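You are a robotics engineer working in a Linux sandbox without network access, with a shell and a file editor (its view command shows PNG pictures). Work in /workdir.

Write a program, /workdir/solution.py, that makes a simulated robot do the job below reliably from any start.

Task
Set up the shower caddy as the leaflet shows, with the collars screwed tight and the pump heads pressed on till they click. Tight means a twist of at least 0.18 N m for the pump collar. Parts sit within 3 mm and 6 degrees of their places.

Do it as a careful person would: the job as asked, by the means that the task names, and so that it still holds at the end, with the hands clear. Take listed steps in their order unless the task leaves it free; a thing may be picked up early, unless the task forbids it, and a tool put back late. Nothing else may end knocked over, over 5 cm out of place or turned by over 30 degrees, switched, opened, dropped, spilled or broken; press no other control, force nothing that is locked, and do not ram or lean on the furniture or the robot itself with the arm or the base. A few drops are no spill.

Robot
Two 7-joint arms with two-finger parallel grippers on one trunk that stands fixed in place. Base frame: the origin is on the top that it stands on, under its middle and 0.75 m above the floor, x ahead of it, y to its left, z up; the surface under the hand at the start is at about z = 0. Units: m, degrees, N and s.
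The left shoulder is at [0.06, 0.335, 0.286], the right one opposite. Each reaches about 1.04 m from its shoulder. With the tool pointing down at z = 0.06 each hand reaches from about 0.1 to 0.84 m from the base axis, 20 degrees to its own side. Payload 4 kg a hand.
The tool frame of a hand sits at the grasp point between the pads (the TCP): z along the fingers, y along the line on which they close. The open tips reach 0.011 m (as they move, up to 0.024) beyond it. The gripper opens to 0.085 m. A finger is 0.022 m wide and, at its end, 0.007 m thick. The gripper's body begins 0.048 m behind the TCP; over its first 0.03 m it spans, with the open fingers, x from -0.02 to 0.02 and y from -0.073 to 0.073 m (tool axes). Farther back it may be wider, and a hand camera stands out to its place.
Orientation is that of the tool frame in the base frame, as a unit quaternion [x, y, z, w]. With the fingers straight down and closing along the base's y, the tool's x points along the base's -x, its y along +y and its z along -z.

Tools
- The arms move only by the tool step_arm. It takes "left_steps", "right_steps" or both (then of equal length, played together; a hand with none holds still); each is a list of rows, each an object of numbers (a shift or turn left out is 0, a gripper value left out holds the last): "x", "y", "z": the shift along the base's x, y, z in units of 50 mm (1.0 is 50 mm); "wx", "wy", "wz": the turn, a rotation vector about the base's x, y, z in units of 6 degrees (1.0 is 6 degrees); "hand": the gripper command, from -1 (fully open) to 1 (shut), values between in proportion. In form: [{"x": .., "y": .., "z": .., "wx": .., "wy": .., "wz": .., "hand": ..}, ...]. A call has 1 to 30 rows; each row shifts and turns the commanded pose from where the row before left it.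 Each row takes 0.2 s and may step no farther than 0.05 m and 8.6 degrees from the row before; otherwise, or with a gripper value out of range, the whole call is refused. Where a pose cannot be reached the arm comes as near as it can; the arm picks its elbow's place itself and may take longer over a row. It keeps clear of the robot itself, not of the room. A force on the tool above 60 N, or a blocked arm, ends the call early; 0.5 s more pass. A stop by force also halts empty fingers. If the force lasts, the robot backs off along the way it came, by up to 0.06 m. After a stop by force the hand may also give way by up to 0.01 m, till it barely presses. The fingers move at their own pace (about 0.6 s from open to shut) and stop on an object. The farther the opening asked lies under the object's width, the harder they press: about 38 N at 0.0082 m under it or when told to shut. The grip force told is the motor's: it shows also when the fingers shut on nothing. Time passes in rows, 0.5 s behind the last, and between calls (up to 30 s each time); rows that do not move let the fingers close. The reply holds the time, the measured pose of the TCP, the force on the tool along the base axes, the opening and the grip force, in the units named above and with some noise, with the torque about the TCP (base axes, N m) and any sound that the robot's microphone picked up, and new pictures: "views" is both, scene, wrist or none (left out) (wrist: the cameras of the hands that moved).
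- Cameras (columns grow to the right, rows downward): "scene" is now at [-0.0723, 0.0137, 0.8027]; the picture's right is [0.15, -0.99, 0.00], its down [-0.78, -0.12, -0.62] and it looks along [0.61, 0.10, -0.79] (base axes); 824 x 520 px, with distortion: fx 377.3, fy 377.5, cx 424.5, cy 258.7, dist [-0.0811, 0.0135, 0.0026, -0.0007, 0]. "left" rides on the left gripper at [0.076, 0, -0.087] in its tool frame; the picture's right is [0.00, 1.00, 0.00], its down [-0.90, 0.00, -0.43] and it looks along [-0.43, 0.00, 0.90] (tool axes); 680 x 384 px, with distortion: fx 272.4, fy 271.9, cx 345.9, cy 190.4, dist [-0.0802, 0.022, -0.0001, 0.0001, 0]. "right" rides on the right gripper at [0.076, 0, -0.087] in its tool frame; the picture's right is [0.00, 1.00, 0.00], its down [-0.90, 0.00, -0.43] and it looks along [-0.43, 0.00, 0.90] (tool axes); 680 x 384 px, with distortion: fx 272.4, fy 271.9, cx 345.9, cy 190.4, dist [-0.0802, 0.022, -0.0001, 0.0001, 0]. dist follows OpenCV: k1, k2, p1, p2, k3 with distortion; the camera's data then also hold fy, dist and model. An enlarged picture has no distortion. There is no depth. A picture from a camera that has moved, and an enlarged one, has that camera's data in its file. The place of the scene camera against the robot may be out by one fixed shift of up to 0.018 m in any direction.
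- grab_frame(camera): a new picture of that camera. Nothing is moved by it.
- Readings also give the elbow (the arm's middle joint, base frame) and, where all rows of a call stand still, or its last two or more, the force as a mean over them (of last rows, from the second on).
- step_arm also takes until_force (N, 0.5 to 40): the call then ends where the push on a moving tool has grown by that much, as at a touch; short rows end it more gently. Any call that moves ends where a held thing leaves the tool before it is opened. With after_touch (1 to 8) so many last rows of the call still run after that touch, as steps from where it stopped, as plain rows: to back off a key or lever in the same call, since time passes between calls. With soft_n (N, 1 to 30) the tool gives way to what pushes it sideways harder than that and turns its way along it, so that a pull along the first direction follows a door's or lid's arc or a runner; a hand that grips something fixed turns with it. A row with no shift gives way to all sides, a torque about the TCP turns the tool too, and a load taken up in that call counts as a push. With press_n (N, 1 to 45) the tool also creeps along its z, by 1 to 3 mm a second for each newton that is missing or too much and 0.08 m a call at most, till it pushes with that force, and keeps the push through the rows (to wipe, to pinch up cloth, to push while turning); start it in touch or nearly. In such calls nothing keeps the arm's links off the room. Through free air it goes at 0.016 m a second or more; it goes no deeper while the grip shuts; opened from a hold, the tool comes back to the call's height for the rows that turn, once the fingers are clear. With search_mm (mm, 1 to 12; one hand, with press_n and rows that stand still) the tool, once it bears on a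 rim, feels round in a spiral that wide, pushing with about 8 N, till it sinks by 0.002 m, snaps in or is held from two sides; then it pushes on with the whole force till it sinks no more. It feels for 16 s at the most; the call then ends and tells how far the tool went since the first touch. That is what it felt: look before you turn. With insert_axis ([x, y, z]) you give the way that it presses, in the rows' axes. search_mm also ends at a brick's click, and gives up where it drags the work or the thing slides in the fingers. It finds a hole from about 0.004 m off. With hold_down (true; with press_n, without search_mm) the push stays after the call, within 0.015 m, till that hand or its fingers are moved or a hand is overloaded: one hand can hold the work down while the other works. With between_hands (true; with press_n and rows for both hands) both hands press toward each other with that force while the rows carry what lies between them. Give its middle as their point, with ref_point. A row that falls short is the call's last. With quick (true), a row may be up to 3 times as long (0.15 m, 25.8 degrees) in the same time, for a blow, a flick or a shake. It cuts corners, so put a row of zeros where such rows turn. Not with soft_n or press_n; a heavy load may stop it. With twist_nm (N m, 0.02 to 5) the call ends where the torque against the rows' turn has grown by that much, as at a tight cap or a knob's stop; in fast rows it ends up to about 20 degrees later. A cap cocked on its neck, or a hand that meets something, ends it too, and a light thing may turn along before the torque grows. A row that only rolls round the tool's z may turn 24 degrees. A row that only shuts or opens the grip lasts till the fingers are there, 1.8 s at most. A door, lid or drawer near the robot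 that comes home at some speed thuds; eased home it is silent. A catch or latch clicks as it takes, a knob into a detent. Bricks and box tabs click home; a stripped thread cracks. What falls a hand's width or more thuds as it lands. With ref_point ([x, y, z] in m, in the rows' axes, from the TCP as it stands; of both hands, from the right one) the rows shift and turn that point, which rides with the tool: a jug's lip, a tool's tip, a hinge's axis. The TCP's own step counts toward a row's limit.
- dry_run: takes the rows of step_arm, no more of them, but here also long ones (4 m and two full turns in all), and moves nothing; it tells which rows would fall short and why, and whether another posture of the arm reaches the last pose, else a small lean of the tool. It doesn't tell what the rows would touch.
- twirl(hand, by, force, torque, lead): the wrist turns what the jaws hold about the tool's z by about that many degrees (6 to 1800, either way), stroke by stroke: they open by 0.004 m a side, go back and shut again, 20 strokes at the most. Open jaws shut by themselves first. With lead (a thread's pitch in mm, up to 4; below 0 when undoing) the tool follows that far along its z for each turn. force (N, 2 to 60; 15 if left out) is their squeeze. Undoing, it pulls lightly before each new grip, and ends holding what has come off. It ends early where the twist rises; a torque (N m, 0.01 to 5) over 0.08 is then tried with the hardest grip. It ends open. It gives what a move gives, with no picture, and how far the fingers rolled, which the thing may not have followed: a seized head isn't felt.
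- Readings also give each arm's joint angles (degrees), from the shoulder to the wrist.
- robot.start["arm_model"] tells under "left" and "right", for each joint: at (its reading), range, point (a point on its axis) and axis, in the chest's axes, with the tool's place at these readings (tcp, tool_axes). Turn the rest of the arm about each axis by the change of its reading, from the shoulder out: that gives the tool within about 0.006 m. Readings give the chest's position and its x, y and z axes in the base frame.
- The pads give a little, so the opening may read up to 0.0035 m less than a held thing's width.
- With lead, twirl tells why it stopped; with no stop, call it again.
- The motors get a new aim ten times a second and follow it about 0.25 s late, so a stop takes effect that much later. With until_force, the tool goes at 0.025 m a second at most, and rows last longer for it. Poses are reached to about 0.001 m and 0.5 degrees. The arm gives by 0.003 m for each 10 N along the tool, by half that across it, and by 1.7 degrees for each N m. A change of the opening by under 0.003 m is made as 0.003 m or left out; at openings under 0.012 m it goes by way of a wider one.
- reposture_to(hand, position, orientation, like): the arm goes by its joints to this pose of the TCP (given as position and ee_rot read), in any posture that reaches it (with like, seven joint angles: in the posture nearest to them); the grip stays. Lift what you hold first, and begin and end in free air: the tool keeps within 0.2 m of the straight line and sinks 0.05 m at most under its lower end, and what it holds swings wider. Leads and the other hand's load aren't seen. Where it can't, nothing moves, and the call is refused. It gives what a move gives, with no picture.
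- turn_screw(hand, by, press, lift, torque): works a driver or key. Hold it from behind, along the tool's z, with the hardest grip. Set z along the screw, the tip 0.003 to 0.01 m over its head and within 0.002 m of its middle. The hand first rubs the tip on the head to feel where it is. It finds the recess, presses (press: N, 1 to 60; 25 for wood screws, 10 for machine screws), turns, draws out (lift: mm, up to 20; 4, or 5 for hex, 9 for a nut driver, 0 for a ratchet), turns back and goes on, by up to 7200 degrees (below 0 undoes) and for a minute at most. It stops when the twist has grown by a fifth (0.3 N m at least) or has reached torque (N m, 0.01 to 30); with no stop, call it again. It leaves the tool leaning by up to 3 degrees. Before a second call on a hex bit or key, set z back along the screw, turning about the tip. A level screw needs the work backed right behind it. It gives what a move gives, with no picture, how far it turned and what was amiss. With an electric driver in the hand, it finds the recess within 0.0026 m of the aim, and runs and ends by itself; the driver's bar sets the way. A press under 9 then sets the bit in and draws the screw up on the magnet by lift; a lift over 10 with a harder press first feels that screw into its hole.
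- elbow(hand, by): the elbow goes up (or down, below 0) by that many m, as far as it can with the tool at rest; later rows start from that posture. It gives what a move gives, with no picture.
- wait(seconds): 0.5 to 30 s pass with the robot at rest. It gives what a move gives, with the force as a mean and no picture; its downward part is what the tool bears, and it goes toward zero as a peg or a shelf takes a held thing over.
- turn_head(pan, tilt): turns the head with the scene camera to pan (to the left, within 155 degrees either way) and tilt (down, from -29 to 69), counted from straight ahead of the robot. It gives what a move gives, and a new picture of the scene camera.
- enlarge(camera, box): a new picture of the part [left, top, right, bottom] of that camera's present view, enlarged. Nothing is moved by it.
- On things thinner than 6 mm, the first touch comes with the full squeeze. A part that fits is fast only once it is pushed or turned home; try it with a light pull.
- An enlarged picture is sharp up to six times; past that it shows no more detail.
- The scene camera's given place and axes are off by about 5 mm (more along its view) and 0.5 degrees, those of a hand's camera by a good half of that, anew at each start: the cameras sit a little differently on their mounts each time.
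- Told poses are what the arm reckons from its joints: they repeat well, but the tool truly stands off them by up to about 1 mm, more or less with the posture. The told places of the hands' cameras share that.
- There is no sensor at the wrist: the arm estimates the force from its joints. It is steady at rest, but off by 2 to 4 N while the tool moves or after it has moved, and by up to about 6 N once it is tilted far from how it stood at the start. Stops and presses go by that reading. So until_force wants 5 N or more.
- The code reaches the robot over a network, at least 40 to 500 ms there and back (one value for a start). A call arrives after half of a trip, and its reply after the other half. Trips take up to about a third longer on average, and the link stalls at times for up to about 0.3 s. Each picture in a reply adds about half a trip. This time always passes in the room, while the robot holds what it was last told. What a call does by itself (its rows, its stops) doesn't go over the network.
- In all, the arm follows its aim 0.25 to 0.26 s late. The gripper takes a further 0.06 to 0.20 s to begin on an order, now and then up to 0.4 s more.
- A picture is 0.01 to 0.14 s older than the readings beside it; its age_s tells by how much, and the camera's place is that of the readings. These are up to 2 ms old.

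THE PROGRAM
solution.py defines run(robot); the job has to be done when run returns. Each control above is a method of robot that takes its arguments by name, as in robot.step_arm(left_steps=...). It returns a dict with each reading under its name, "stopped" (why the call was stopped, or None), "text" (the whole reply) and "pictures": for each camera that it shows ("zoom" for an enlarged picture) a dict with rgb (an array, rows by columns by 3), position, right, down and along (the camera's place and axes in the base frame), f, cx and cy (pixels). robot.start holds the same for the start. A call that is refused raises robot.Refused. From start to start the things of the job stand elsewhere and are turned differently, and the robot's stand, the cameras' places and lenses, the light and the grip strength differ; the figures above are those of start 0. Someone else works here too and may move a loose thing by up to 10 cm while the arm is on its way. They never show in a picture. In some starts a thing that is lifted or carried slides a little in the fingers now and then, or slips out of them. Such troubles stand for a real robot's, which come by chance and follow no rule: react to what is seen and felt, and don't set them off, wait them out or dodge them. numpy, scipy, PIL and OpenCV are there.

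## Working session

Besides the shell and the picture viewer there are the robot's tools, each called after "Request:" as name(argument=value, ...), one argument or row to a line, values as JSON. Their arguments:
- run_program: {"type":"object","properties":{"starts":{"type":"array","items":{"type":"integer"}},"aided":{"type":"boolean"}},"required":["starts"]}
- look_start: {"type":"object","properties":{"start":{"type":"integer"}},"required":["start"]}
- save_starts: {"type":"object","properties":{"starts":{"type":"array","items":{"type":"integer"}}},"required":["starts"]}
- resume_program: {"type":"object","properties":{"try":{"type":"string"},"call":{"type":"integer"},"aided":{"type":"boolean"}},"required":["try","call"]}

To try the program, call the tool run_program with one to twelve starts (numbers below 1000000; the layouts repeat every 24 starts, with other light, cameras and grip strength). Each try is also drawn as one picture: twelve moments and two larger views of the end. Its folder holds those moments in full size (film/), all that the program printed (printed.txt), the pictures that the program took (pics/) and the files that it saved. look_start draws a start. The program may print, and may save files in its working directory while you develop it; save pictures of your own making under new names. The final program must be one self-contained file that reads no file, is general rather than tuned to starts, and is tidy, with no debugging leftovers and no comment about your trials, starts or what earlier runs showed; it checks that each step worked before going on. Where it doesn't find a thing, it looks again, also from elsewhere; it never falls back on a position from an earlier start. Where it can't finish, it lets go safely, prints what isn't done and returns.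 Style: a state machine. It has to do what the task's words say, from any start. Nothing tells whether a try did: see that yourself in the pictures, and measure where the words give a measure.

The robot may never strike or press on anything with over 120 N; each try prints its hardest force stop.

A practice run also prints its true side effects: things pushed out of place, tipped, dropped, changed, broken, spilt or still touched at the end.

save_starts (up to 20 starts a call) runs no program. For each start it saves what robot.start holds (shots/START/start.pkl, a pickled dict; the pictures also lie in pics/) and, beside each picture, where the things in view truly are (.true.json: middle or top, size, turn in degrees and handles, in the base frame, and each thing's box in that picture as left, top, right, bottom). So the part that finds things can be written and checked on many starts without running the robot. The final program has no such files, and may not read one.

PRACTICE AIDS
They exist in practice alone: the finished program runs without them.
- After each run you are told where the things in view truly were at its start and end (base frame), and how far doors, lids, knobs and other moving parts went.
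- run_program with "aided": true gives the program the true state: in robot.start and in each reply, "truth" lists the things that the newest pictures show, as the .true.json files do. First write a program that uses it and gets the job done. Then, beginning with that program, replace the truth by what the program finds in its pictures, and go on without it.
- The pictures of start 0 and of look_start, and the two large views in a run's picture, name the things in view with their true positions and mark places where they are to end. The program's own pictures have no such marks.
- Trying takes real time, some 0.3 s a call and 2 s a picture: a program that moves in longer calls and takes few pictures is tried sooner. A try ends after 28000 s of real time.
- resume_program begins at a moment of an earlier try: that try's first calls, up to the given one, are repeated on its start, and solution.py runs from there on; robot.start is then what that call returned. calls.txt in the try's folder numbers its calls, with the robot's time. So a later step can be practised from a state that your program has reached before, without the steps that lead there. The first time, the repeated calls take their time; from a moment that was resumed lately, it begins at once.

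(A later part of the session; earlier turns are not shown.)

Request:
run_program(
  starts=[0,1,3,5,7,12,15,17],
  aided=true,
)

```text
start 0: the program ran to its end; ended at 3282 s after 1489 calls; force stops 4, the hardest at 69 N; side effects: orange pump bottle on the floor; hand brush on the floor; picture: runs/020_start0/film.png
truly, at the start (base frame, m): shower caddy middle [0.527, -0.036, 0.015], turned -23.0 degrees; refill bottle middle [0.706, -0.312, 0.068], turned 131.0 degrees; pump tube middle [0.268, 0.071, 0.084], turned 132.0 degrees; name plate middle [0.689, -0.223, 0.021], turned 135.0 degrees; refill bottle middle [0.612, -0.276, 0.068], turned -129.0 degrees; pump tube middle [0.217, 0.127, 0.084], turned 132.0 degrees; refill bottle middle [0.8, -0.489, 0.025], turned -45.0 degrees; pump tube middle [0.167, 0.182, 0.084], turned 132.0 degrees; name plate middle [0.742, -0.276, 0.021], turned 135.0 degrees; drip dish middle [0.913, -0.277, 0.022], turned -102.0 degrees; soap grid middle [0.803, -0.209, 0.02], turned 135.0 degrees; olive soap middle [0.75, -0.156, 0.023], turned 135.0 degrees; hand brush middle [0.363, 0.257, 0.054], turned 132.0 degrees; pump collar middle [0.316, 0.114, 0.019], turned 132.0 degrees; pump head middle [0.368, 0.161, 0.032], turned 132.0 degrees; pump collar middle [0.212, 0.226, 0.019], turned -67.0 degrees
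truly, at the end (base frame, m): shower caddy middle [0.527, -0.038, 0.015], turned -23.0 degrees; refill bottle middle [0.415, 0.026, 0.064], turned 157.0 degrees; pump tube middle [0.541, -0.42, 0.009], turned 119.0 degrees; name plate middle [0.395, -0.021, 0.035], turned -23.0 degrees; refill bottle middle [0.484, -0.003, 0.064], turned -112.0 degrees; pump tube middle [0.415, 0.026, 0.086], turned 143.0 degrees; name plate middle [0.463, -0.05, 0.035], turned 156.0 degrees; refill bottle middle [0.949, 0.799, -0.725], turned 84.0 degrees; pump tube middle [0.483, -0.004, 0.086], turned 144.0 degrees; name plate middle [0.533, -0.08, 0.035], turned 157.0 degrees; drip dish middle [0.645, -0.088, 0.033], turned -23.0 degrees; soap grid middle [0.645, -0.088, 0.045], turned 157.0 degrees; olive soap middle [0.645, -0.089, 0.063], turned 157.0 degrees; hand brush middle [0.639, 0.482, -0.734], turned 155.0 degrees; pump collar middle [0.415, 0.026, 0.115], turned 63.0 degrees; pump head middle [0.411, 0.016, 0.155], turned -24.0 degrees
orange bottle: the right arm was stopped: stopped in row 4 (right hand): the held thing left the tool; the commanded pose is now the measured one
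orange bottle: dropped on purpose
orange bottle: it is not to be found
GIVEUP orange bottle
tube: dropped on purpose
collar: dropped on purpose
teal plate: dropped on purpose
teal plate: the right arm was stopped: stopped in row 5 (right hand): the held thing left the tool; the commanded pose is now the measured one
tube: it does not sit in its place
tube: it had to be put down
tube: it had to be put down
tube: it had to be put down
tube: it does not sit in its place
tube: it had to be put down
tube: it had to be put down
tube: it had to be put down
tube: the right arm was stopped: stopped in row 8 (right hand): the force on the tool passed its limit at 69 N (the readings are from after the stop); the commanded pose is now the measured one
tube: the right arm was stopped: stopped in row 3 (right hand): the force on the tool passed its limit at 67 N (the readings are from after the stop); the commanded pose is now the measured one
tube: the right arm was stopped: stopped in row 12 (right hand): the force on the tool passed its limit at 64 N (the readings are from after the stop); the commanded pose is now the measured one
tube: the right arm was stopped: stopped in row 5 (right hand): the force on the tool passed its limit at 60 N (the readings are from after the stop); the commanded pose is now the measured one
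GIVEUP tube
tube: it had to be put down
tube: it had to be put down
tube: it had to be put down
tube: it had to be put down
tube: it had to be put down
GIVEUP tube
soap: dropped on purpose
brush: dropped on purpose
dish: it can't be taken out again, but does not seem to sit quite right
brush: it is not to be found
GIVEUP brush
the caddy is set up

start 1: the program ran to its end; ended at 2541 s after 1053 calls; force stops 0; side effects: none; picture: runs/020_start1/film.png
truly, at the start (base frame, m): shower caddy middle [0.487, 0.008, 0.015], turned -175.0 degrees; refill bottle middle [0.405, -0.37, 0.068], turned 90.0 degrees; pump tube middle [0.396, 0.202, 0.084], turned 90.0 degrees; name plate middle [0.48, -0.295, 0.021], turned 90.0 degrees; refill bottle middle [0.371, -0.282, 0.068], turned -25.0 degrees; pump tube middle [0.396, 0.277, 0.084], turned 90.0 degrees; name plate middle [0.48, -0.445, 0.021], turned 90.0 degrees; refill bottle middle [0.337, -0.467, 0.062], turned 12.0 degrees; pump tube middle [0.396, 0.352, 0.084], turned 90.0 degrees; name plate middle [0.48, -0.37, 0.021], turned 90.0 degrees; drip dish middle [0.599, -0.473, 0.023], turned -116.0 degrees; soap grid middle [0.57, -0.365, 0.02], turned 90.0 degrees; olive soap middle [0.609, -0.26, 0.023], turned 144.0 degrees; hand brush middle [0.61, 0.239, 0.054], turned 139.0 degrees; pump collar middle [0.626, 0.389, 0.015], turned -157.0 degrees; pump head middle [0.531, 0.202, 0.032], turned 90.0 degrees
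truly, at the end (base frame, m): shower caddy middle [0.487, 0.008, 0.015], turned -175.0 degrees; refill bottle middle [0.616, 0.003, 0.064], turned 95.0 degrees; pump tube middle [0.616, 0.003, 0.086], turned 66.0 degrees; name plate middle [0.611, 0.054, 0.035], turned 5.0 degrees; refill bottle middle [0.541, -0.003, 0.064], turned 5.0 degrees; pump tube middle [0.466, -0.009, 0.086], turned 44.0 degrees; name plate middle [0.539, 0.043, 0.032], turned -178.0 degrees; refill bottle middle [0.466, -0.009, 0.064], turned 5.0 degrees; pump tube middle [0.542, -0.004, 0.086], turned 43.0 degrees; name plate middle [0.462, 0.042, 0.035], turned 5.0 degrees; drip dish middle [0.359, -0.003, 0.033], turned 5.0 degrees; soap grid middle [0.359, -0.002, 0.045], turned -175.0 degrees; olive soap middle [0.359, -0.002, 0.063], turned -175.0 degrees; hand brush middle [0.415, -0.014, 0.052], turned 5.0 degrees; pump collar middle [0.616, 0.003, 0.115], turned 171.0 degrees; pump head middle [0.541, 0.007, 0.155], turned -176.0 degrees
tube: dropped on purpose
tube: dropped on purpose
collar: it is not where it was
collar: dropped on purpose
head: dropped on purpose
head: it had to be put down
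tube: it does not sit in its place
tube: it is not to be found
GIVEUP tube
head: it had to be put down
tube: it does not sit in its place
tube: it is not to be found
GIVEUP tube
teal plate: dropped on purpose
purple plate: dropped on purpose
tube: it does not sit in its place
tube: it is not to be found
GIVEUP tube
purple plate: there is no way to move it
purple plate: there is no way to move it
purple plate: there is no way to move it
purple plate: there is no way to move it
purple plate: there is no way to move it
purple plate: there is no way to move it
purple plate: there is no way to move it
purple plate: there is no way to move it
GIVEUP purple plate
orange plate: dropped on purpose
dish: dropped on purpose
the caddy is set up

start 3: the program ran to its end; ended at 1428 s after 594 calls; force stops 2, the hardest at 60 N; side effects: none; picture: runs/020_start3/film.png
truly, at the start (base frame, m): shower caddy middle [0.495, -0.1, 0.015], turned -14.0 degrees; refill bottle middle [0.407, -0.378, 0.068], turned 92.0 degrees; pump tube middle [0.405, 0.195, 0.084], turned 90.0 degrees; name plate middle [0.48, -0.301, 0.021], turned 92.0 degrees; refill bottle middle [0.406, -0.264, 0.068], turned 131.0 degrees; pump tube middle [0.405, 0.27, 0.084], turned 90.0 degrees; name plate middle [0.484, -0.451, 0.021], turned 92.0 degrees; refill bottle middle [0.375, -0.478, 0.068], turned 27.0 degrees; pump tube middle [0.405, 0.345, 0.084], turned 90.0 degrees; name plate middle [0.482, -0.376, 0.021], turned 92.0 degrees; drip dish middle [0.606, -0.494, 0.021], turned 110.0 degrees; soap grid middle [0.602, -0.371, 0.02], turned -175.0 degrees; olive soap middle [0.632, -0.28, 0.023], turned 86.0 degrees; hand brush middle [0.347, 0.266, 0.044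], turned -131.0 degrees; pump collar middle [0.615, 0.162, 0.019], turned -147.0 degrees; pump head middle [0.54, 0.195, 0.032], turned 90.0 degrees
truly, at the end (base frame, m): shower caddy middle [0.495, -0.102, 0.015], turned -13.0 degrees; refill bottle middle [0.374, -0.058, 0.064], turned 167.0 degrees; pump tube middle [0.52, -0.092, 0.086], turned 177.0 degrees; name plate middle [0.362, -0.107, 0.035], turned -13.0 degrees; refill bottle middle [0.447, -0.076, 0.064], turned 77.0 degrees; pump tube middle [0.373, -0.058, 0.086], turned 65.0 degrees; name plate middle [0.435, -0.125, 0.035], turned -13.0 degrees; refill bottle middle [0.52, -0.092, 0.064], turned -103.0 degrees; pump tube middle [0.446, -0.076, 0.086], turned -172.0 degrees; name plate middle [0.508, -0.142, 0.035], turned -13.0 degrees; drip dish middle [0.62, -0.131, 0.033], turned 167.0 degrees; soap grid middle [0.62, -0.13, 0.045], turned -13.0 degrees; olive soap middle [0.62, -0.13, 0.063], turned 167.0 degrees; hand brush middle [0.569, -0.103, 0.052], turned -13.0 degrees; pump collar middle [0.374, -0.058, 0.115], turned -171.0 degrees; pump head middle [0.444, -0.086, 0.155], turned -13.0 degrees
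orange bottle: dropped on purpose
tube: dropped on purpose
tube: dropped on purpose
collar: dropped on purpose
head: dropped on purpose
teal plate: dropped on purpose
teal plate: the left arm was stopped: stopped in row 3 (left hand): the held thing left the tool; the commanded pose is now the measured one
the caddy is set up

start 5: the program ran to its end; ended at 1833 s after 842 calls; force stops 0; side effects: none; picture: runs/020_start5/film.png
truly, at the start (base frame, m): shower caddy middle [0.577, -0.014, 0.015], turned -39.0 degrees; refill bottle middle [0.687, -0.305, 0.068], turned -172.0 degrees; pump tube middle [0.293, 0.084, 0.084], turned 134.0 degrees; name plate middle [0.689, -0.223, 0.021], turned 135.0 degrees; refill bottle middle [0.625, -0.236, 0.068], turned 132.0 degrees; pump tube middle [0.241, 0.138, 0.084], turned 134.0 degrees; name plate middle [0.795, -0.329, 0.021], turned 135.0 degrees; refill bottle middle [0.74, -0.427, 0.068], turned 6.0 degrees; pump tube middle [0.189, 0.192, 0.084], turned 134.0 degrees; name plate middle [0.742, -0.276, 0.021], turned 135.0 degrees; drip dish middle [0.859, -0.265, 0.023], turned 135.0 degrees; soap grid middle [0.803, -0.209, 0.02], turned 135.0 degrees; olive soap middle [0.75, -0.156, 0.023], turned 135.0 degrees; hand brush middle [0.327, 0.359, 0.054], turned -29.0 degrees; pump collar middle [0.342, 0.096, 0.019], turned 134.0 degrees; pump head middle [0.391, 0.178, 0.032], turned 134.0 degrees
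truly, at the end (base frame, m): shower caddy middle [0.559, -0.048, 0.015], turned -32.0 degrees; refill bottle middle [0.459, 0.032, 0.064], turned -122.0 degrees; pump tube middle [0.587, -0.048, 0.087], turned 8.0 degrees; name plate middle [0.432, -0.012, 0.035], turned 148.0 degrees; refill bottle middle [0.522, -0.007, 0.064], turned 58.0 degrees; pump tube middle [0.459, 0.032, 0.086], turned 48.0 degrees; name plate middle [0.495, -0.051, 0.035], turned -32.0 degrees; refill bottle middle [0.586, -0.047, 0.064], turned -32.0 degrees; pump tube middle [0.522, -0.007, 0.087], turned -112.0 degrees; name plate middle [0.559, -0.091, 0.035], turned 148.0 degrees; drip dish middle [0.668, -0.116, 0.033], turned 148.0 degrees; soap grid middle [0.667, -0.117, 0.045], turned 148.0 degrees; olive soap middle [0.669, -0.115, 0.063], turned 148.0 degrees; hand brush middle [0.629, -0.075, 0.052], turned 148.0 degrees; pump collar middle [0.339, 0.101, 0.019], turned 128.0 degrees; pump head middle [0.454, 0.023, 0.155], turned -32.0 degrees
purple bottle: dropped on purpose
purple bottle: the caddy is not where it was
tube: dropped on purpose
tube: dropped on purpose
tube: it had to be slid along
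tube: it had to be slid along
tube: it had to be slid along
tube: it had to be slid along
tube: dropped on purpose
collar: dropped on purpose
collar: it is not where it was
collar: need at least one array to concatenate
collar: need at least one array to concatenate
collar: need at least one array to concatenate
collar: need at least one array to concatenate
collar: need at least one array to concatenate
collar: need at least one array to concatenate
collar: need at least one array to concatenate
collar: need at least one array to concatenate
GIVEUP collar
collar: the fingers met something on the way
collar: the fingers met something on the way
collar: the fingers met something on the way
collar: the fingers met something on the way
collar: the fingers met something on the way
collar: the fingers met something on the way
collar: the fingers met something on the way
collar: the fingers met something on the way
collar: the fingers met something on the way
GIVEUP collar
purple plate: dropped on purpose
grid: dropped on purpose
soap: dropped on purpose
the caddy is set up

start 7: the program ran to its end; ended at 2354 s after 1015 calls; force stops 0; side effects: none; picture: runs/020_start7/film.png
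truly, at the start (base frame, m): shower caddy middle [0.483, -0.065, 0.015], turned -38.0 degrees; refill bottle middle [0.405, -0.37, 0.068], turned 90.0 degrees; pump tube middle [0.4, 0.199, 0.084], turned 88.0 degrees; name plate middle [0.48, -0.295, 0.021], turned 90.0 degrees; refill bottle middle [0.405, -0.295, 0.068], turned 90.0 degrees; pump tube middle [0.403, 0.274, 0.084], turned 88.0 degrees; name plate middle [0.48, -0.445, 0.021], turned 90.0 degrees; refill bottle middle [0.367, -0.467, 0.068], turned 18.0 degrees; pump tube middle [0.406, 0.349, 0.084], turned 88.0 degrees; name plate middle [0.48, -0.37, 0.021], turned 90.0 degrees; drip dish middle [0.556, -0.491, 0.022], turned 76.0 degrees; soap grid middle [0.57, -0.365, 0.02], turned 90.0 degrees; olive soap middle [0.547, -0.277, 0.023], turned -144.0 degrees; hand brush middle [0.611, 0.332, 0.054], turned -141.0 degrees; pump collar middle [0.611, 0.22, 0.019], turned -32.0 degrees; pump head middle [0.536, 0.194, 0.032], turned 88.0 degrees
truly, at the end (base frame, m): shower caddy middle [0.482, -0.067, 0.015], turned -39.0 degrees; refill bottle middle [0.392, 0.025, 0.064], turned -129.0 degrees; pump tube middle [0.392, 0.025, 0.086], turned 84.0 degrees; name plate middle [0.359, -0.014, 0.035], turned 141.0 degrees; refill bottle middle [0.45, -0.022, 0.064], turned 51.0 degrees; pump tube middle [0.45, -0.022, 0.086], turned 69.0 degrees; name plate middle [0.418, -0.062, 0.035], turned -39.0 degrees; refill bottle middle [0.508, -0.07, 0.064], turned -38.0 degrees; pump tube middle [0.508, -0.069, 0.086], turned -175.0 degrees; name plate middle [0.476, -0.109, 0.035], turned -39.0 degrees; drip dish middle [0.581, -0.148, 0.033], turned 140.0 degrees; soap grid middle [0.58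, -0.148, 0.045], turned 140.0 degrees; olive soap middle [0.582, -0.149, 0.063], turned 141.0 degrees; hand brush middle [0.548, -0.101, 0.052], turned 141.0 degrees; pump collar middle [0.508, -0.07, 0.115], turned 43.0 degrees; pump head middle [0.386, 0.017, 0.155], turned -40.0 degrees
tube: dropped on purpose
tube: it had to be slid along
tube: it does not go in
collar: it is not where it was
collar: dropped on purpose
head: dropped on purpose
head: it had to be put down
head: it had to be put down
head: it had to be put down
head: it had to be put down
head: it had to be put down
head: it had to be put down
head: it had to be put down
head: it had to be put down
head: it had to be put down
GIVEUP head
soap: it has slid too far in the fingers
brush: it does not sit in its place
tube: it does not sit in its place
tube: it is not to be found
GIVEUP tube
soap: it does not sit in its place
the caddy is set up

start 12: the program did not end by itself; ended at 1495 s after 767 calls; force stops 0; side effects: none; picture: runs/020_start12/film.png
truly, at the start (base frame, m): shower caddy middle [0.484, -0.081, 0.015], turned 164.0 degrees; refill bottle middle [0.292, -0.386, 0.025], turned 30.0 degrees; pump tube middle [0.407, 0.189, 0.084], turned 90.0 degrees; name plate middle [0.482, -0.292, 0.021], turned 93.0 degrees; refill bottle middle [0.393, -0.185, 0.025], turned -75.0 degrees; pump tube middle [0.407, 0.264, 0.084], turned 90.0 degrees; name plate middle [0.491, -0.441, 0.021], turned 93.0 degrees; refill bottle middle [0.493, -0.538, 0.025], turned -43.0 degrees; pump tube middle [0.407, 0.339, 0.084], turned 90.0 degrees; name plate middle [0.487, -0.367, 0.021], turned 93.0 degrees; drip dish middle [0.559, -0.465, 0.023], turned -16.0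 degrees; soap grid middle [0.576, -0.356, 0.02], turned 93.0 degrees; olive soap middle [0.545, -0.258, 0.023], turned 116.0 degrees; hand brush middle [0.601, 0.298, 0.054], turned 32.0 degrees; pump collar middle [0.472, 0.189, 0.019], turned 90.0 degrees; pump head middle [0.542, 0.188, 0.032], turned 90.0 degrees
truly, at the end (base frame, m): shower caddy middle [0.484, -0.08, 0.015], turned 164.0 degrees; refill bottle middle [0.604, -0.129, 0.064], turned -106.0 degrees; pump tube middle [0.533, -0.109, 0.087], turned -47.0 degrees; name plate middle [0.482, -0.292, 0.021], turned 93.0 degrees; refill bottle middle [0.532, -0.109, 0.064], turned -16.0 degrees; pump tube middle [0.46, -0.089, 0.087], turned -14.0 degrees; name plate middle [0.491, -0.441, 0.021], turned 93.0 degrees; refill bottle middle [0.46, -0.089, 0.064], turned -106.0 degrees; pump tube middle [0.604, -0.129, 0.087], turned 45.0 degrees; name plate middle [0.487, -0.367, 0.021], turned 93.0 degrees; drip dish middle [0.559, -0.465, 0.023], turned -16.0 degrees; soap grid middle [0.576, -0.356, 0.02], turned 93.0 degrees; olive soap middle [0.545, -0.258, 0.023], turned 116.0 degrees; hand brush middle [0.675, 0.311, 0.011], turned 155.0 degrees; pump collar middle [0.379, 0.065, 0.009], turned 122.0 degrees; pump head middle [0.532, 0.194, 0.04], turned 95.0 degrees
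orange bottle: there is no way to it
orange bottle: there is no way to it
orange bottle: there is no way to it
orange bottle: dropped on purpose
tube: dropped on purpose
tube: dropped on purpose
tube: dropped on purpose
tube: need at least one array to concatenate
tube: need at least one array to concatenate
tube: need at least one array to concatenate
tube: it had to be slid along
collar: it is not where it was
collar: need at least one array to concatenate
collar: need at least one array to concatenate
collar: need at least one array to concatenate
collar: need at least one array to concatenate
collar: need at least one array to concatenate
collar: need at least one array to concatenate
collar: need at least one array to concatenate
collar: need at least one array to concatenate
GIVEUP collar
collar: dropped on purpose
collar: it is not where it was
collar: need at least one array to concatenate
collar: need at least one array to concatenate
collar: need at least one array to concatenate
collar: need at least one array to concatenate
collar: need at least one array to concatenate
collar: need at least one array to concatenate

start 15: the program ran to its end; ended at 1928 s after 841 calls; force stops 0; side effects: none; picture: runs/020_start15/film.png
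truly, at the start (base frame, m): shower caddy middle [0.581, -0.08, 0.015], turned 58.0 degrees; refill bottle middle [0.688, -0.356, 0.068], turned -79.0 degrees; pump tube middle [0.29, 0.071, 0.084], turned 135.0 degrees; name plate middle [0.689, -0.223, 0.021], turned 135.0 degrees; refill bottle middle [0.597, -0.27, 0.068], turned -46.0 degrees; pump tube middle [0.237, 0.124, 0.084], turned 135.0 degrees; name plate middle [0.795, -0.329, 0.021], turned 135.0 degrees; refill bottle middle [0.842, -0.436, 0.025], turned -87.0 degrees; pump tube middle [0.184, 0.177, 0.084], turned 135.0 degrees; name plate middle [0.742, -0.276, 0.021], turned 135.0 degrees; drip dish middle [0.926, -0.252, 0.023], turned 52.0 degrees; soap grid middle [0.841, -0.162, 0.02], turned 179.0 degrees; olive soap middle [0.745, -0.101, 0.021], turned 113.0 degrees; hand brush middle [0.205, 0.044, 0.044], turned 34.0 degrees; pump collar middle [0.44, 0.243, 0.019], turned -30.0 degrees; pump head middle [0.386, 0.166, 0.032], turned 135.0 degrees
truly, at the end (base frame, m): shower caddy middle [0.58, -0.08, 0.015], turned 58.0 degrees; refill bottle middle [0.5, -0.181, 0.064], turned -32.0 degrees; pump tube middle [0.5, -0.181, 0.086], turned 130.0 degrees; name plate middle [0.539, -0.201, 0.032], turned -121.0 degrees; refill bottle middle [0.54, -0.118, 0.064], turned 58.0 degrees; pump tube middle [0.539, -0.117, 0.086], turned 89.0 degrees; name plate middle [0.583, -0.145, 0.035], turned -121.0 degrees; refill bottle middle [0.579, -0.054, 0.064], turned -122.0 degrees; pump tube middle [0.58, -0.053, 0.087], turned 56.0 degrees; name plate middle [0.622, -0.081, 0.035], turned -122.0 degrees; drip dish middle [0.647, 0.029, 0.033], turned 58.0 degrees; soap grid middle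 [0.647, 0.029, 0.045], turned -122.0 degrees; olive soap middle [0.648, 0.028, 0.063], turned 59.0 degrees; hand brush middle [0.606, -0.01, 0.052], turned 57.0 degrees; pump collar middle [0.5, -0.181, 0.115], turned -42.0 degrees; pump head middle [0.509, -0.187, 0.155], turned 59.0 degrees
purple bottle: dropped on purpose
tube: dropped on purpose
collar: dropped on purpose
collar: it is not to be found
GIVEUP collar
teal plate: dropped on purpose
teal plate: need at least one array to concatenate
teal plate: need at least one array to concatenate
teal plate: need at least one array to concatenate
teal plate: need at least one array to concatenate
teal plate: need at least one array to concatenate
teal plate: need at least one array to concatenate
teal plate: need at least one array to concatenate
teal plate: need at least one array to concatenate
GIVEUP teal plate
tube: it does not sit in its place
tube: there is no way to move it
tube: it is not to be found
GIVEUP tube
tube: it does not sit in its place
tube: it is not to be found
GIVEUP tube
grid: the right arm was stopped: stopped in row 5 (right hand): the held thing left the tool; the commanded pose is now the measured one
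the caddy is set up

start 17: the program ran to its end; ended at 2065 s after 1033 calls; force stops 0; side effects: pump tube on the floor; picture: runs/020_start17/film.png
truly, at the start (base frame, m): shower caddy middle [0.557, 0.016, 0.015], turned 160.0 degrees; refill bottle middle [0.689, -0.329, 0.068], turned 135.0 degrees; pump tube middle [0.29, 0.071, 0.084], turned 135.0 degrees; name plate middle [0.689, -0.223, 0.021], turned 135.0 degrees; refill bottle middle [0.622, -0.29, 0.068], turned -115.0 degrees; pump tube middle [0.237, 0.124, 0.084], turned 135.0 degrees; name plate middle [0.795, -0.329, 0.021], turned 135.0 degrees; refill bottle middle [0.744, -0.402, 0.068], turned 16.0 degrees; pump tube middle [0.184, 0.177, 0.084], turned 135.0 degrees; name plate middle [0.742, -0.276, 0.021], turned 135.0 degrees; drip dish middle [0.901, -0.297, 0.021], turned -109.0 degrees; soap grid middle [0.803, -0.209, 0.02], turned 135.0 degrees; olive soap middle [0.75, -0.156, 0.023], turned 135.0 degrees; hand brush middle [0.323, 0.336, 0.054], turned -16.0 degrees; pump collar middle [0.449, 0.217, 0.019], turned 27.0 degrees; pump head middle [0.386, 0.166, 0.032], turned 135.0 degrees
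truly, at the end (base frame, m): shower caddy middle [0.556, 0.014, 0.015], turned 160.0 degrees; refill bottle middle [0.672, -0.045, 0.064], turned -110.0 degrees; pump tube middle [0.266, 0.342, -0.741], turned -64.0 degrees; name plate middle [0.689, 0.003, 0.035], turned 160.0 degrees; refill bottle middle [0.601, -0.018, 0.064], turned -110.0 degrees; pump tube middle [0.671, -0.045, 0.086], turned 83.0 degrees; name plate middle [0.619, 0.029, 0.035], turned -21.0 degrees; refill bottle middle [0.53, 0.008, 0.064], turned -20.0 degrees; pump tube middle [0.183, 0.177, 0.084], turned 146.0 degrees; name plate middle [0.549, 0.056, 0.035], turned -20.0 degrees; drip dish middle [0.437, 0.059, 0.033], turned -21.0 degrees; soap grid middle [0.437, 0.059, 0.045], turned 159.0 degrees; olive soap middle [0.437, 0.06, 0.063], turned 160.0 degrees; hand brush middle [0.482, 0.025, 0.052], turned -19.0 degrees; pump collar middle [0.672, -0.045, 0.115], turned -15.0 degrees; pump head middle [0.675, -0.035, 0.155], turned 160.0 degrees
purple bottle: dropped on purpose
purple bottle: the right arm was stopped: stopped in row 3 (right hand): the held thing left the tool; the commanded pose is now the measured one
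tube: dropped on purpose
tube: dropped on purpose
tube: it is not to be found
GIVEUP tube
tube: it is not to be found
GIVEUP tube
teal plate: it had to be put down
tube: it does not sit in its place
tube: it is not to be found
GIVEUP tube
purple plate: dropped on purpose
purple plate: the left arm was stopped: stopped in row 6 (left hand): the held thing left the tool; the commanded pose is now the measured one
the caddy is set up
```

```bash
cd /workdir && wc -l src/*.py && ls runs | tail -30
```

```text
   280 src/a_geometry.py
   287 src/b_models.py
   284 src/c_vision.py
   376 src/d_search.py
   184 src/e_robot.py
   495 src/f_planning.py
   291 src/g_world.py
   515 src/h_job.py
  2712 total
016_start3
016_start6
016_start8
017_start22
017_start3
017_start6
018_start1
018_start13
018_start18
018_start19
018_start2
018_start22
018_start4
018_start8
019_start10
019_start11
019_start14
019_start16
019_start20
019_start3
019_start5
019_start6
020_start0
020_start1
020_start12
020_start15
020_start17
020_start3
020_start5
020_start7
```

```bash
cd /workdir && for s in 5 12 15; do echo "--- $s"; grep -n -A22 "Traceback" runs/020_start$s/log.txt | head -40; done
```

```text
--- 5
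504:[424 931s] SETBACK collar in take_stock : Traceback (most recent call last):
505-  File "solution.py", line 2838, in g
506-    try: r = f(s)
507-             ~^^^
508-  File "solution.py", line 2685, in take_stock
509-    self.seek(part)
510-    ~~~~~~~~~^^^^^^
511-  File "solution.py", line 2333, in seek
512-    return self.world.seek(part, seats)
513-           ~~~~~~~~~~~~~~~^^^^^^^^^^^^^
514-  File "solution.py", line 2791, in g
515-    t = _time.time(); r = f(s, *a, **k); after(s, r, _time.time() - t, *a, **k); return r
516-                          ~^^^^^^^^^^^^
517-  File "solution.py", line 2154, in seek
518-    self.note(part, find(part, self.views, self.others(), self.table, 6, barred, guesses))
519-                    ~~~~^^^^^^^^^^^^^^^^^^^^^^^^^^^^^^^^^^^^^^^^^^^^^^^^^^^^^^^^^^^^^^^^^
520-  File "solution.py", line 1225, in find
521-    findings += [Search(thing, views, around, apply(pose, middle), spread).polished(pose) for pose in guesses]
522-                 ~~~~~~~~~~~~~~~~~~~~~~~~~~~~~~~~~~~~~~~~~~~~~~~~~~~~~~~~~~~~~~~~~~^^^^^^
523-  File "solution.py", line 1138, in polished
524-    if upset_odds(self.shape, finding.pose, self.views, self.around.solids) > UPSET * finding.pose[2, 2]:
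525-       ~~~~~~~~~~^^^^^^^^^^^^^^^^^^^^^^^^^^^^^^^^^^^^^^^^^^^^^^^^^^^^^^^^^^
526-  File "solution.py", line 816, in upset_odds
--
555:[429 935s] SETBACK collar in take_stock : Traceback (most recent call last):
556-  File "solution.py", line 2838, in g
557-    try: r = f(s)
558-             ~^^^
559-  File "solution.py", line 2685, in take_stock
560-    self.seek(part)
561-    ~~~~~~~~~^^^^^^
562-  File "solution.py", line 2333, in seek
563-    return self.world.seek(part, seats)
564-           ~~~~~~~~~~~~~~~^^^^^^^^^^^^^
565-  File "solution.py", line 2791, in g
566-    t = _time.time(); r = f(s, *a, **k); after(s, r, _time.time() - t, *a, **k); return r
567-                          ~^^^^^^^^^^^^
568-  File "solution.py", line 2154, in seek
569-    self.note(part, find(part, self.views, self.others(), self.table, 6, barred, guesses))
570-                    ~~~~^^^^^^^^^^^^^^^^^^^^^^^^^^^^^^^^^^^^^^^^^^^^^^^^^^^^^^^^^^^^^^^^^
--- 12
493:[372 846s] SETBACK tube in take_stock : Traceback (most recent call last):
494-  File "solution.py", line 2838, in g
495-    try: r = f(s)
496-             ~^^^
497-  File "solution.py", line 2685, in take_stock
498-    self.seek(part)
499-    ~~~~~~~~~^^^^^^
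500-  File "solution.py", line 2333, in seek
501-    return self.world.seek(part, seats)
502-           ~~~~~~~~~~~~~~~^^^^^^^^^^^^^
503-  File "solution.py", line 2791, in g
504-    t = _time.time(); r = f(s, *a, **k); after(s, r, _time.time() - t, *a, **k); return r
505-                          ~^^^^^^^^^^^^
506-  File "solution.py", line 2154, in seek
507-    self.note(part, find(part, self.views, self.others(), self.table, 6, barred, guesses))
508-                    ~~~~^^^^^^^^^^^^^^^^^^^^^^^^^^^^^^^^^^^^^^^^^^^^^^^^^^^^^^^^^^^^^^^^^
509-  File "solution.py", line 1225, in find
510-    findings += [Search(thing, views, around, apply(pose, middle), spread).polished(pose) for pose in guesses]
511-                 ~~~~~~~~~~~~~~~~~~~~~~~~~~~~~~~~~~~~~~~~~~~~~~~~~~~~~~~~~~~~~~~~~~^^^^^^
512-  File "solution.py", line 1138, in polished
513-    if upset_odds(self.shape, finding.pose, self.views, self.around.solids) > UPSET * finding.pose[2, 2]:
514-       ~~~~~~~~~~^^^^^^^^^^^^^^^^^^^^^^^^^^^^^^^^^^^^^^^^^^^^^^^^^^^^^^^^^^
515-  File "solution.py", line 816, in upset_odds
--
698:[542 1163s] SETBACK tube in take_stock : Traceback (most recent call last):
699-  File "solution.py", line 2838, in g
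700-    try: r = f(s)
701-             ~^^^
702-  File "solution.py", line 2685, in take_stock
703-    self.seek(part)
704-    ~~~~~~~~~^^^^^^
705-  File "solution.py", line 2333, in seek
706-    return self.world.seek(part, seats)
707-           ~~~~~~~~~~~~~~~^^^^^^^^^^^^^
708-  File "solution.py", line 2791, in g
709-    t = _time.time(); r = f(s, *a, **k); after(s, r, _time.time() - t, *a, **k); return r
710-                          ~^^^^^^^^^^^^
711-  File "solution.py", line 2154, in seek
712-    self.note(part, find(part, self.views, self.others(), self.table, 6, barred, guesses))
713-                    ~~~~^^^^^^^^^^^^^^^^^^^^^^^^^^^^^^^^^^^^^^^^^^^^^^^^^^^^^^^^^^^^^^^^^
--- 15
389:[403 1012s] SETBACK teal plate in take_stock : Traceback (most recent call last):
390-  File "solution.py", line 2838, in g
391-    try: r = f(s)
392-             ~^^^
393-  File "solution.py", line 2685, in take_stock
394-    self.seek(part)
395-    ~~~~~~~~~^^^^^^
396-  File "solution.py", line 2333, in seek
397-    return self.world.seek(part, seats)
398-           ~~~~~~~~~~~~~~~^^^^^^^^^^^^^
399-  File "solution.py", line 2791, in g
400-    t = _time.time(); r = f(s, *a, **k); after(s, r, _time.time() - t, *a, **k); return r
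401-                          ~^^^^^^^^^^^^
402-  File "solution.py", line 2154, in seek
403-    self.note(part, find(part, self.views, self.others(), self.table, 6, barred, guesses))
404-                    ~~~~^^^^^^^^^^^^^^^^^^^^^^^^^^^^^^^^^^^^^^^^^^^^^^^^^^^^^^^^^^^^^^^^^
405-  File "solution.py", line 1225, in find
406-    findings += [Search(thing, views, around, apply(pose, middle), spread).polished(pose) for pose in guesses]
407-                 ~~~~~~~~~~~~~~~~~~~~~~~~~~~~~~~~~~~~~~~~~~~~~~~~~~~~~~~~~~~~~~~~~~^^^^^^
408-  File "solution.py", line 1138, in polished
409-    if upset_odds(self.shape, finding.pose, self.views, self.around.solids) > UPSET * finding.pose[2, 2]:
410-       ~~~~~~~~~~^^^^^^^^^^^^^^^^^^^^^^^^^^^^^^^^^^^^^^^^^^^^^^^^^^^^^^^^^^
411-  File "solution.py", line 816, in upset_odds
--
437:[408 1016s] SETBACK teal plate in take_stock : Traceback (most recent call last):
438-  File "solution.py", line 2838, in g
439-    try: r = f(s)
440-             ~^^^
441-  File "solution.py", line 2685, in take_stock
442-    self.seek(part)
443-    ~~~~~~~~~^^^^^^
444-  File "solution.py", line 2333, in seek
445-    return self.world.seek(part, seats)
446-           ~~~~~~~~~~~~~~~^^^^^^^^^^^^^
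447-  File "solution.py", line 2791, in g
448-    t = _time.time(); r = f(s, *a, **k); after(s, r, _time.time() - t, *a, **k); return r
449-                          ~^^^^^^^^^^^^
450-  File "solution.py", line 2154, in seek
451-    self.note(part, find(part, self.views, self.others(), self.table, 6, barred, guesses))
452-                    ~~~~^^^^^^^^^^^^^^^^^^^^^^^^^^^^^^^^^^^^^^^^^^^^^^^^^^^^^^^^^^^^^^^^^
```

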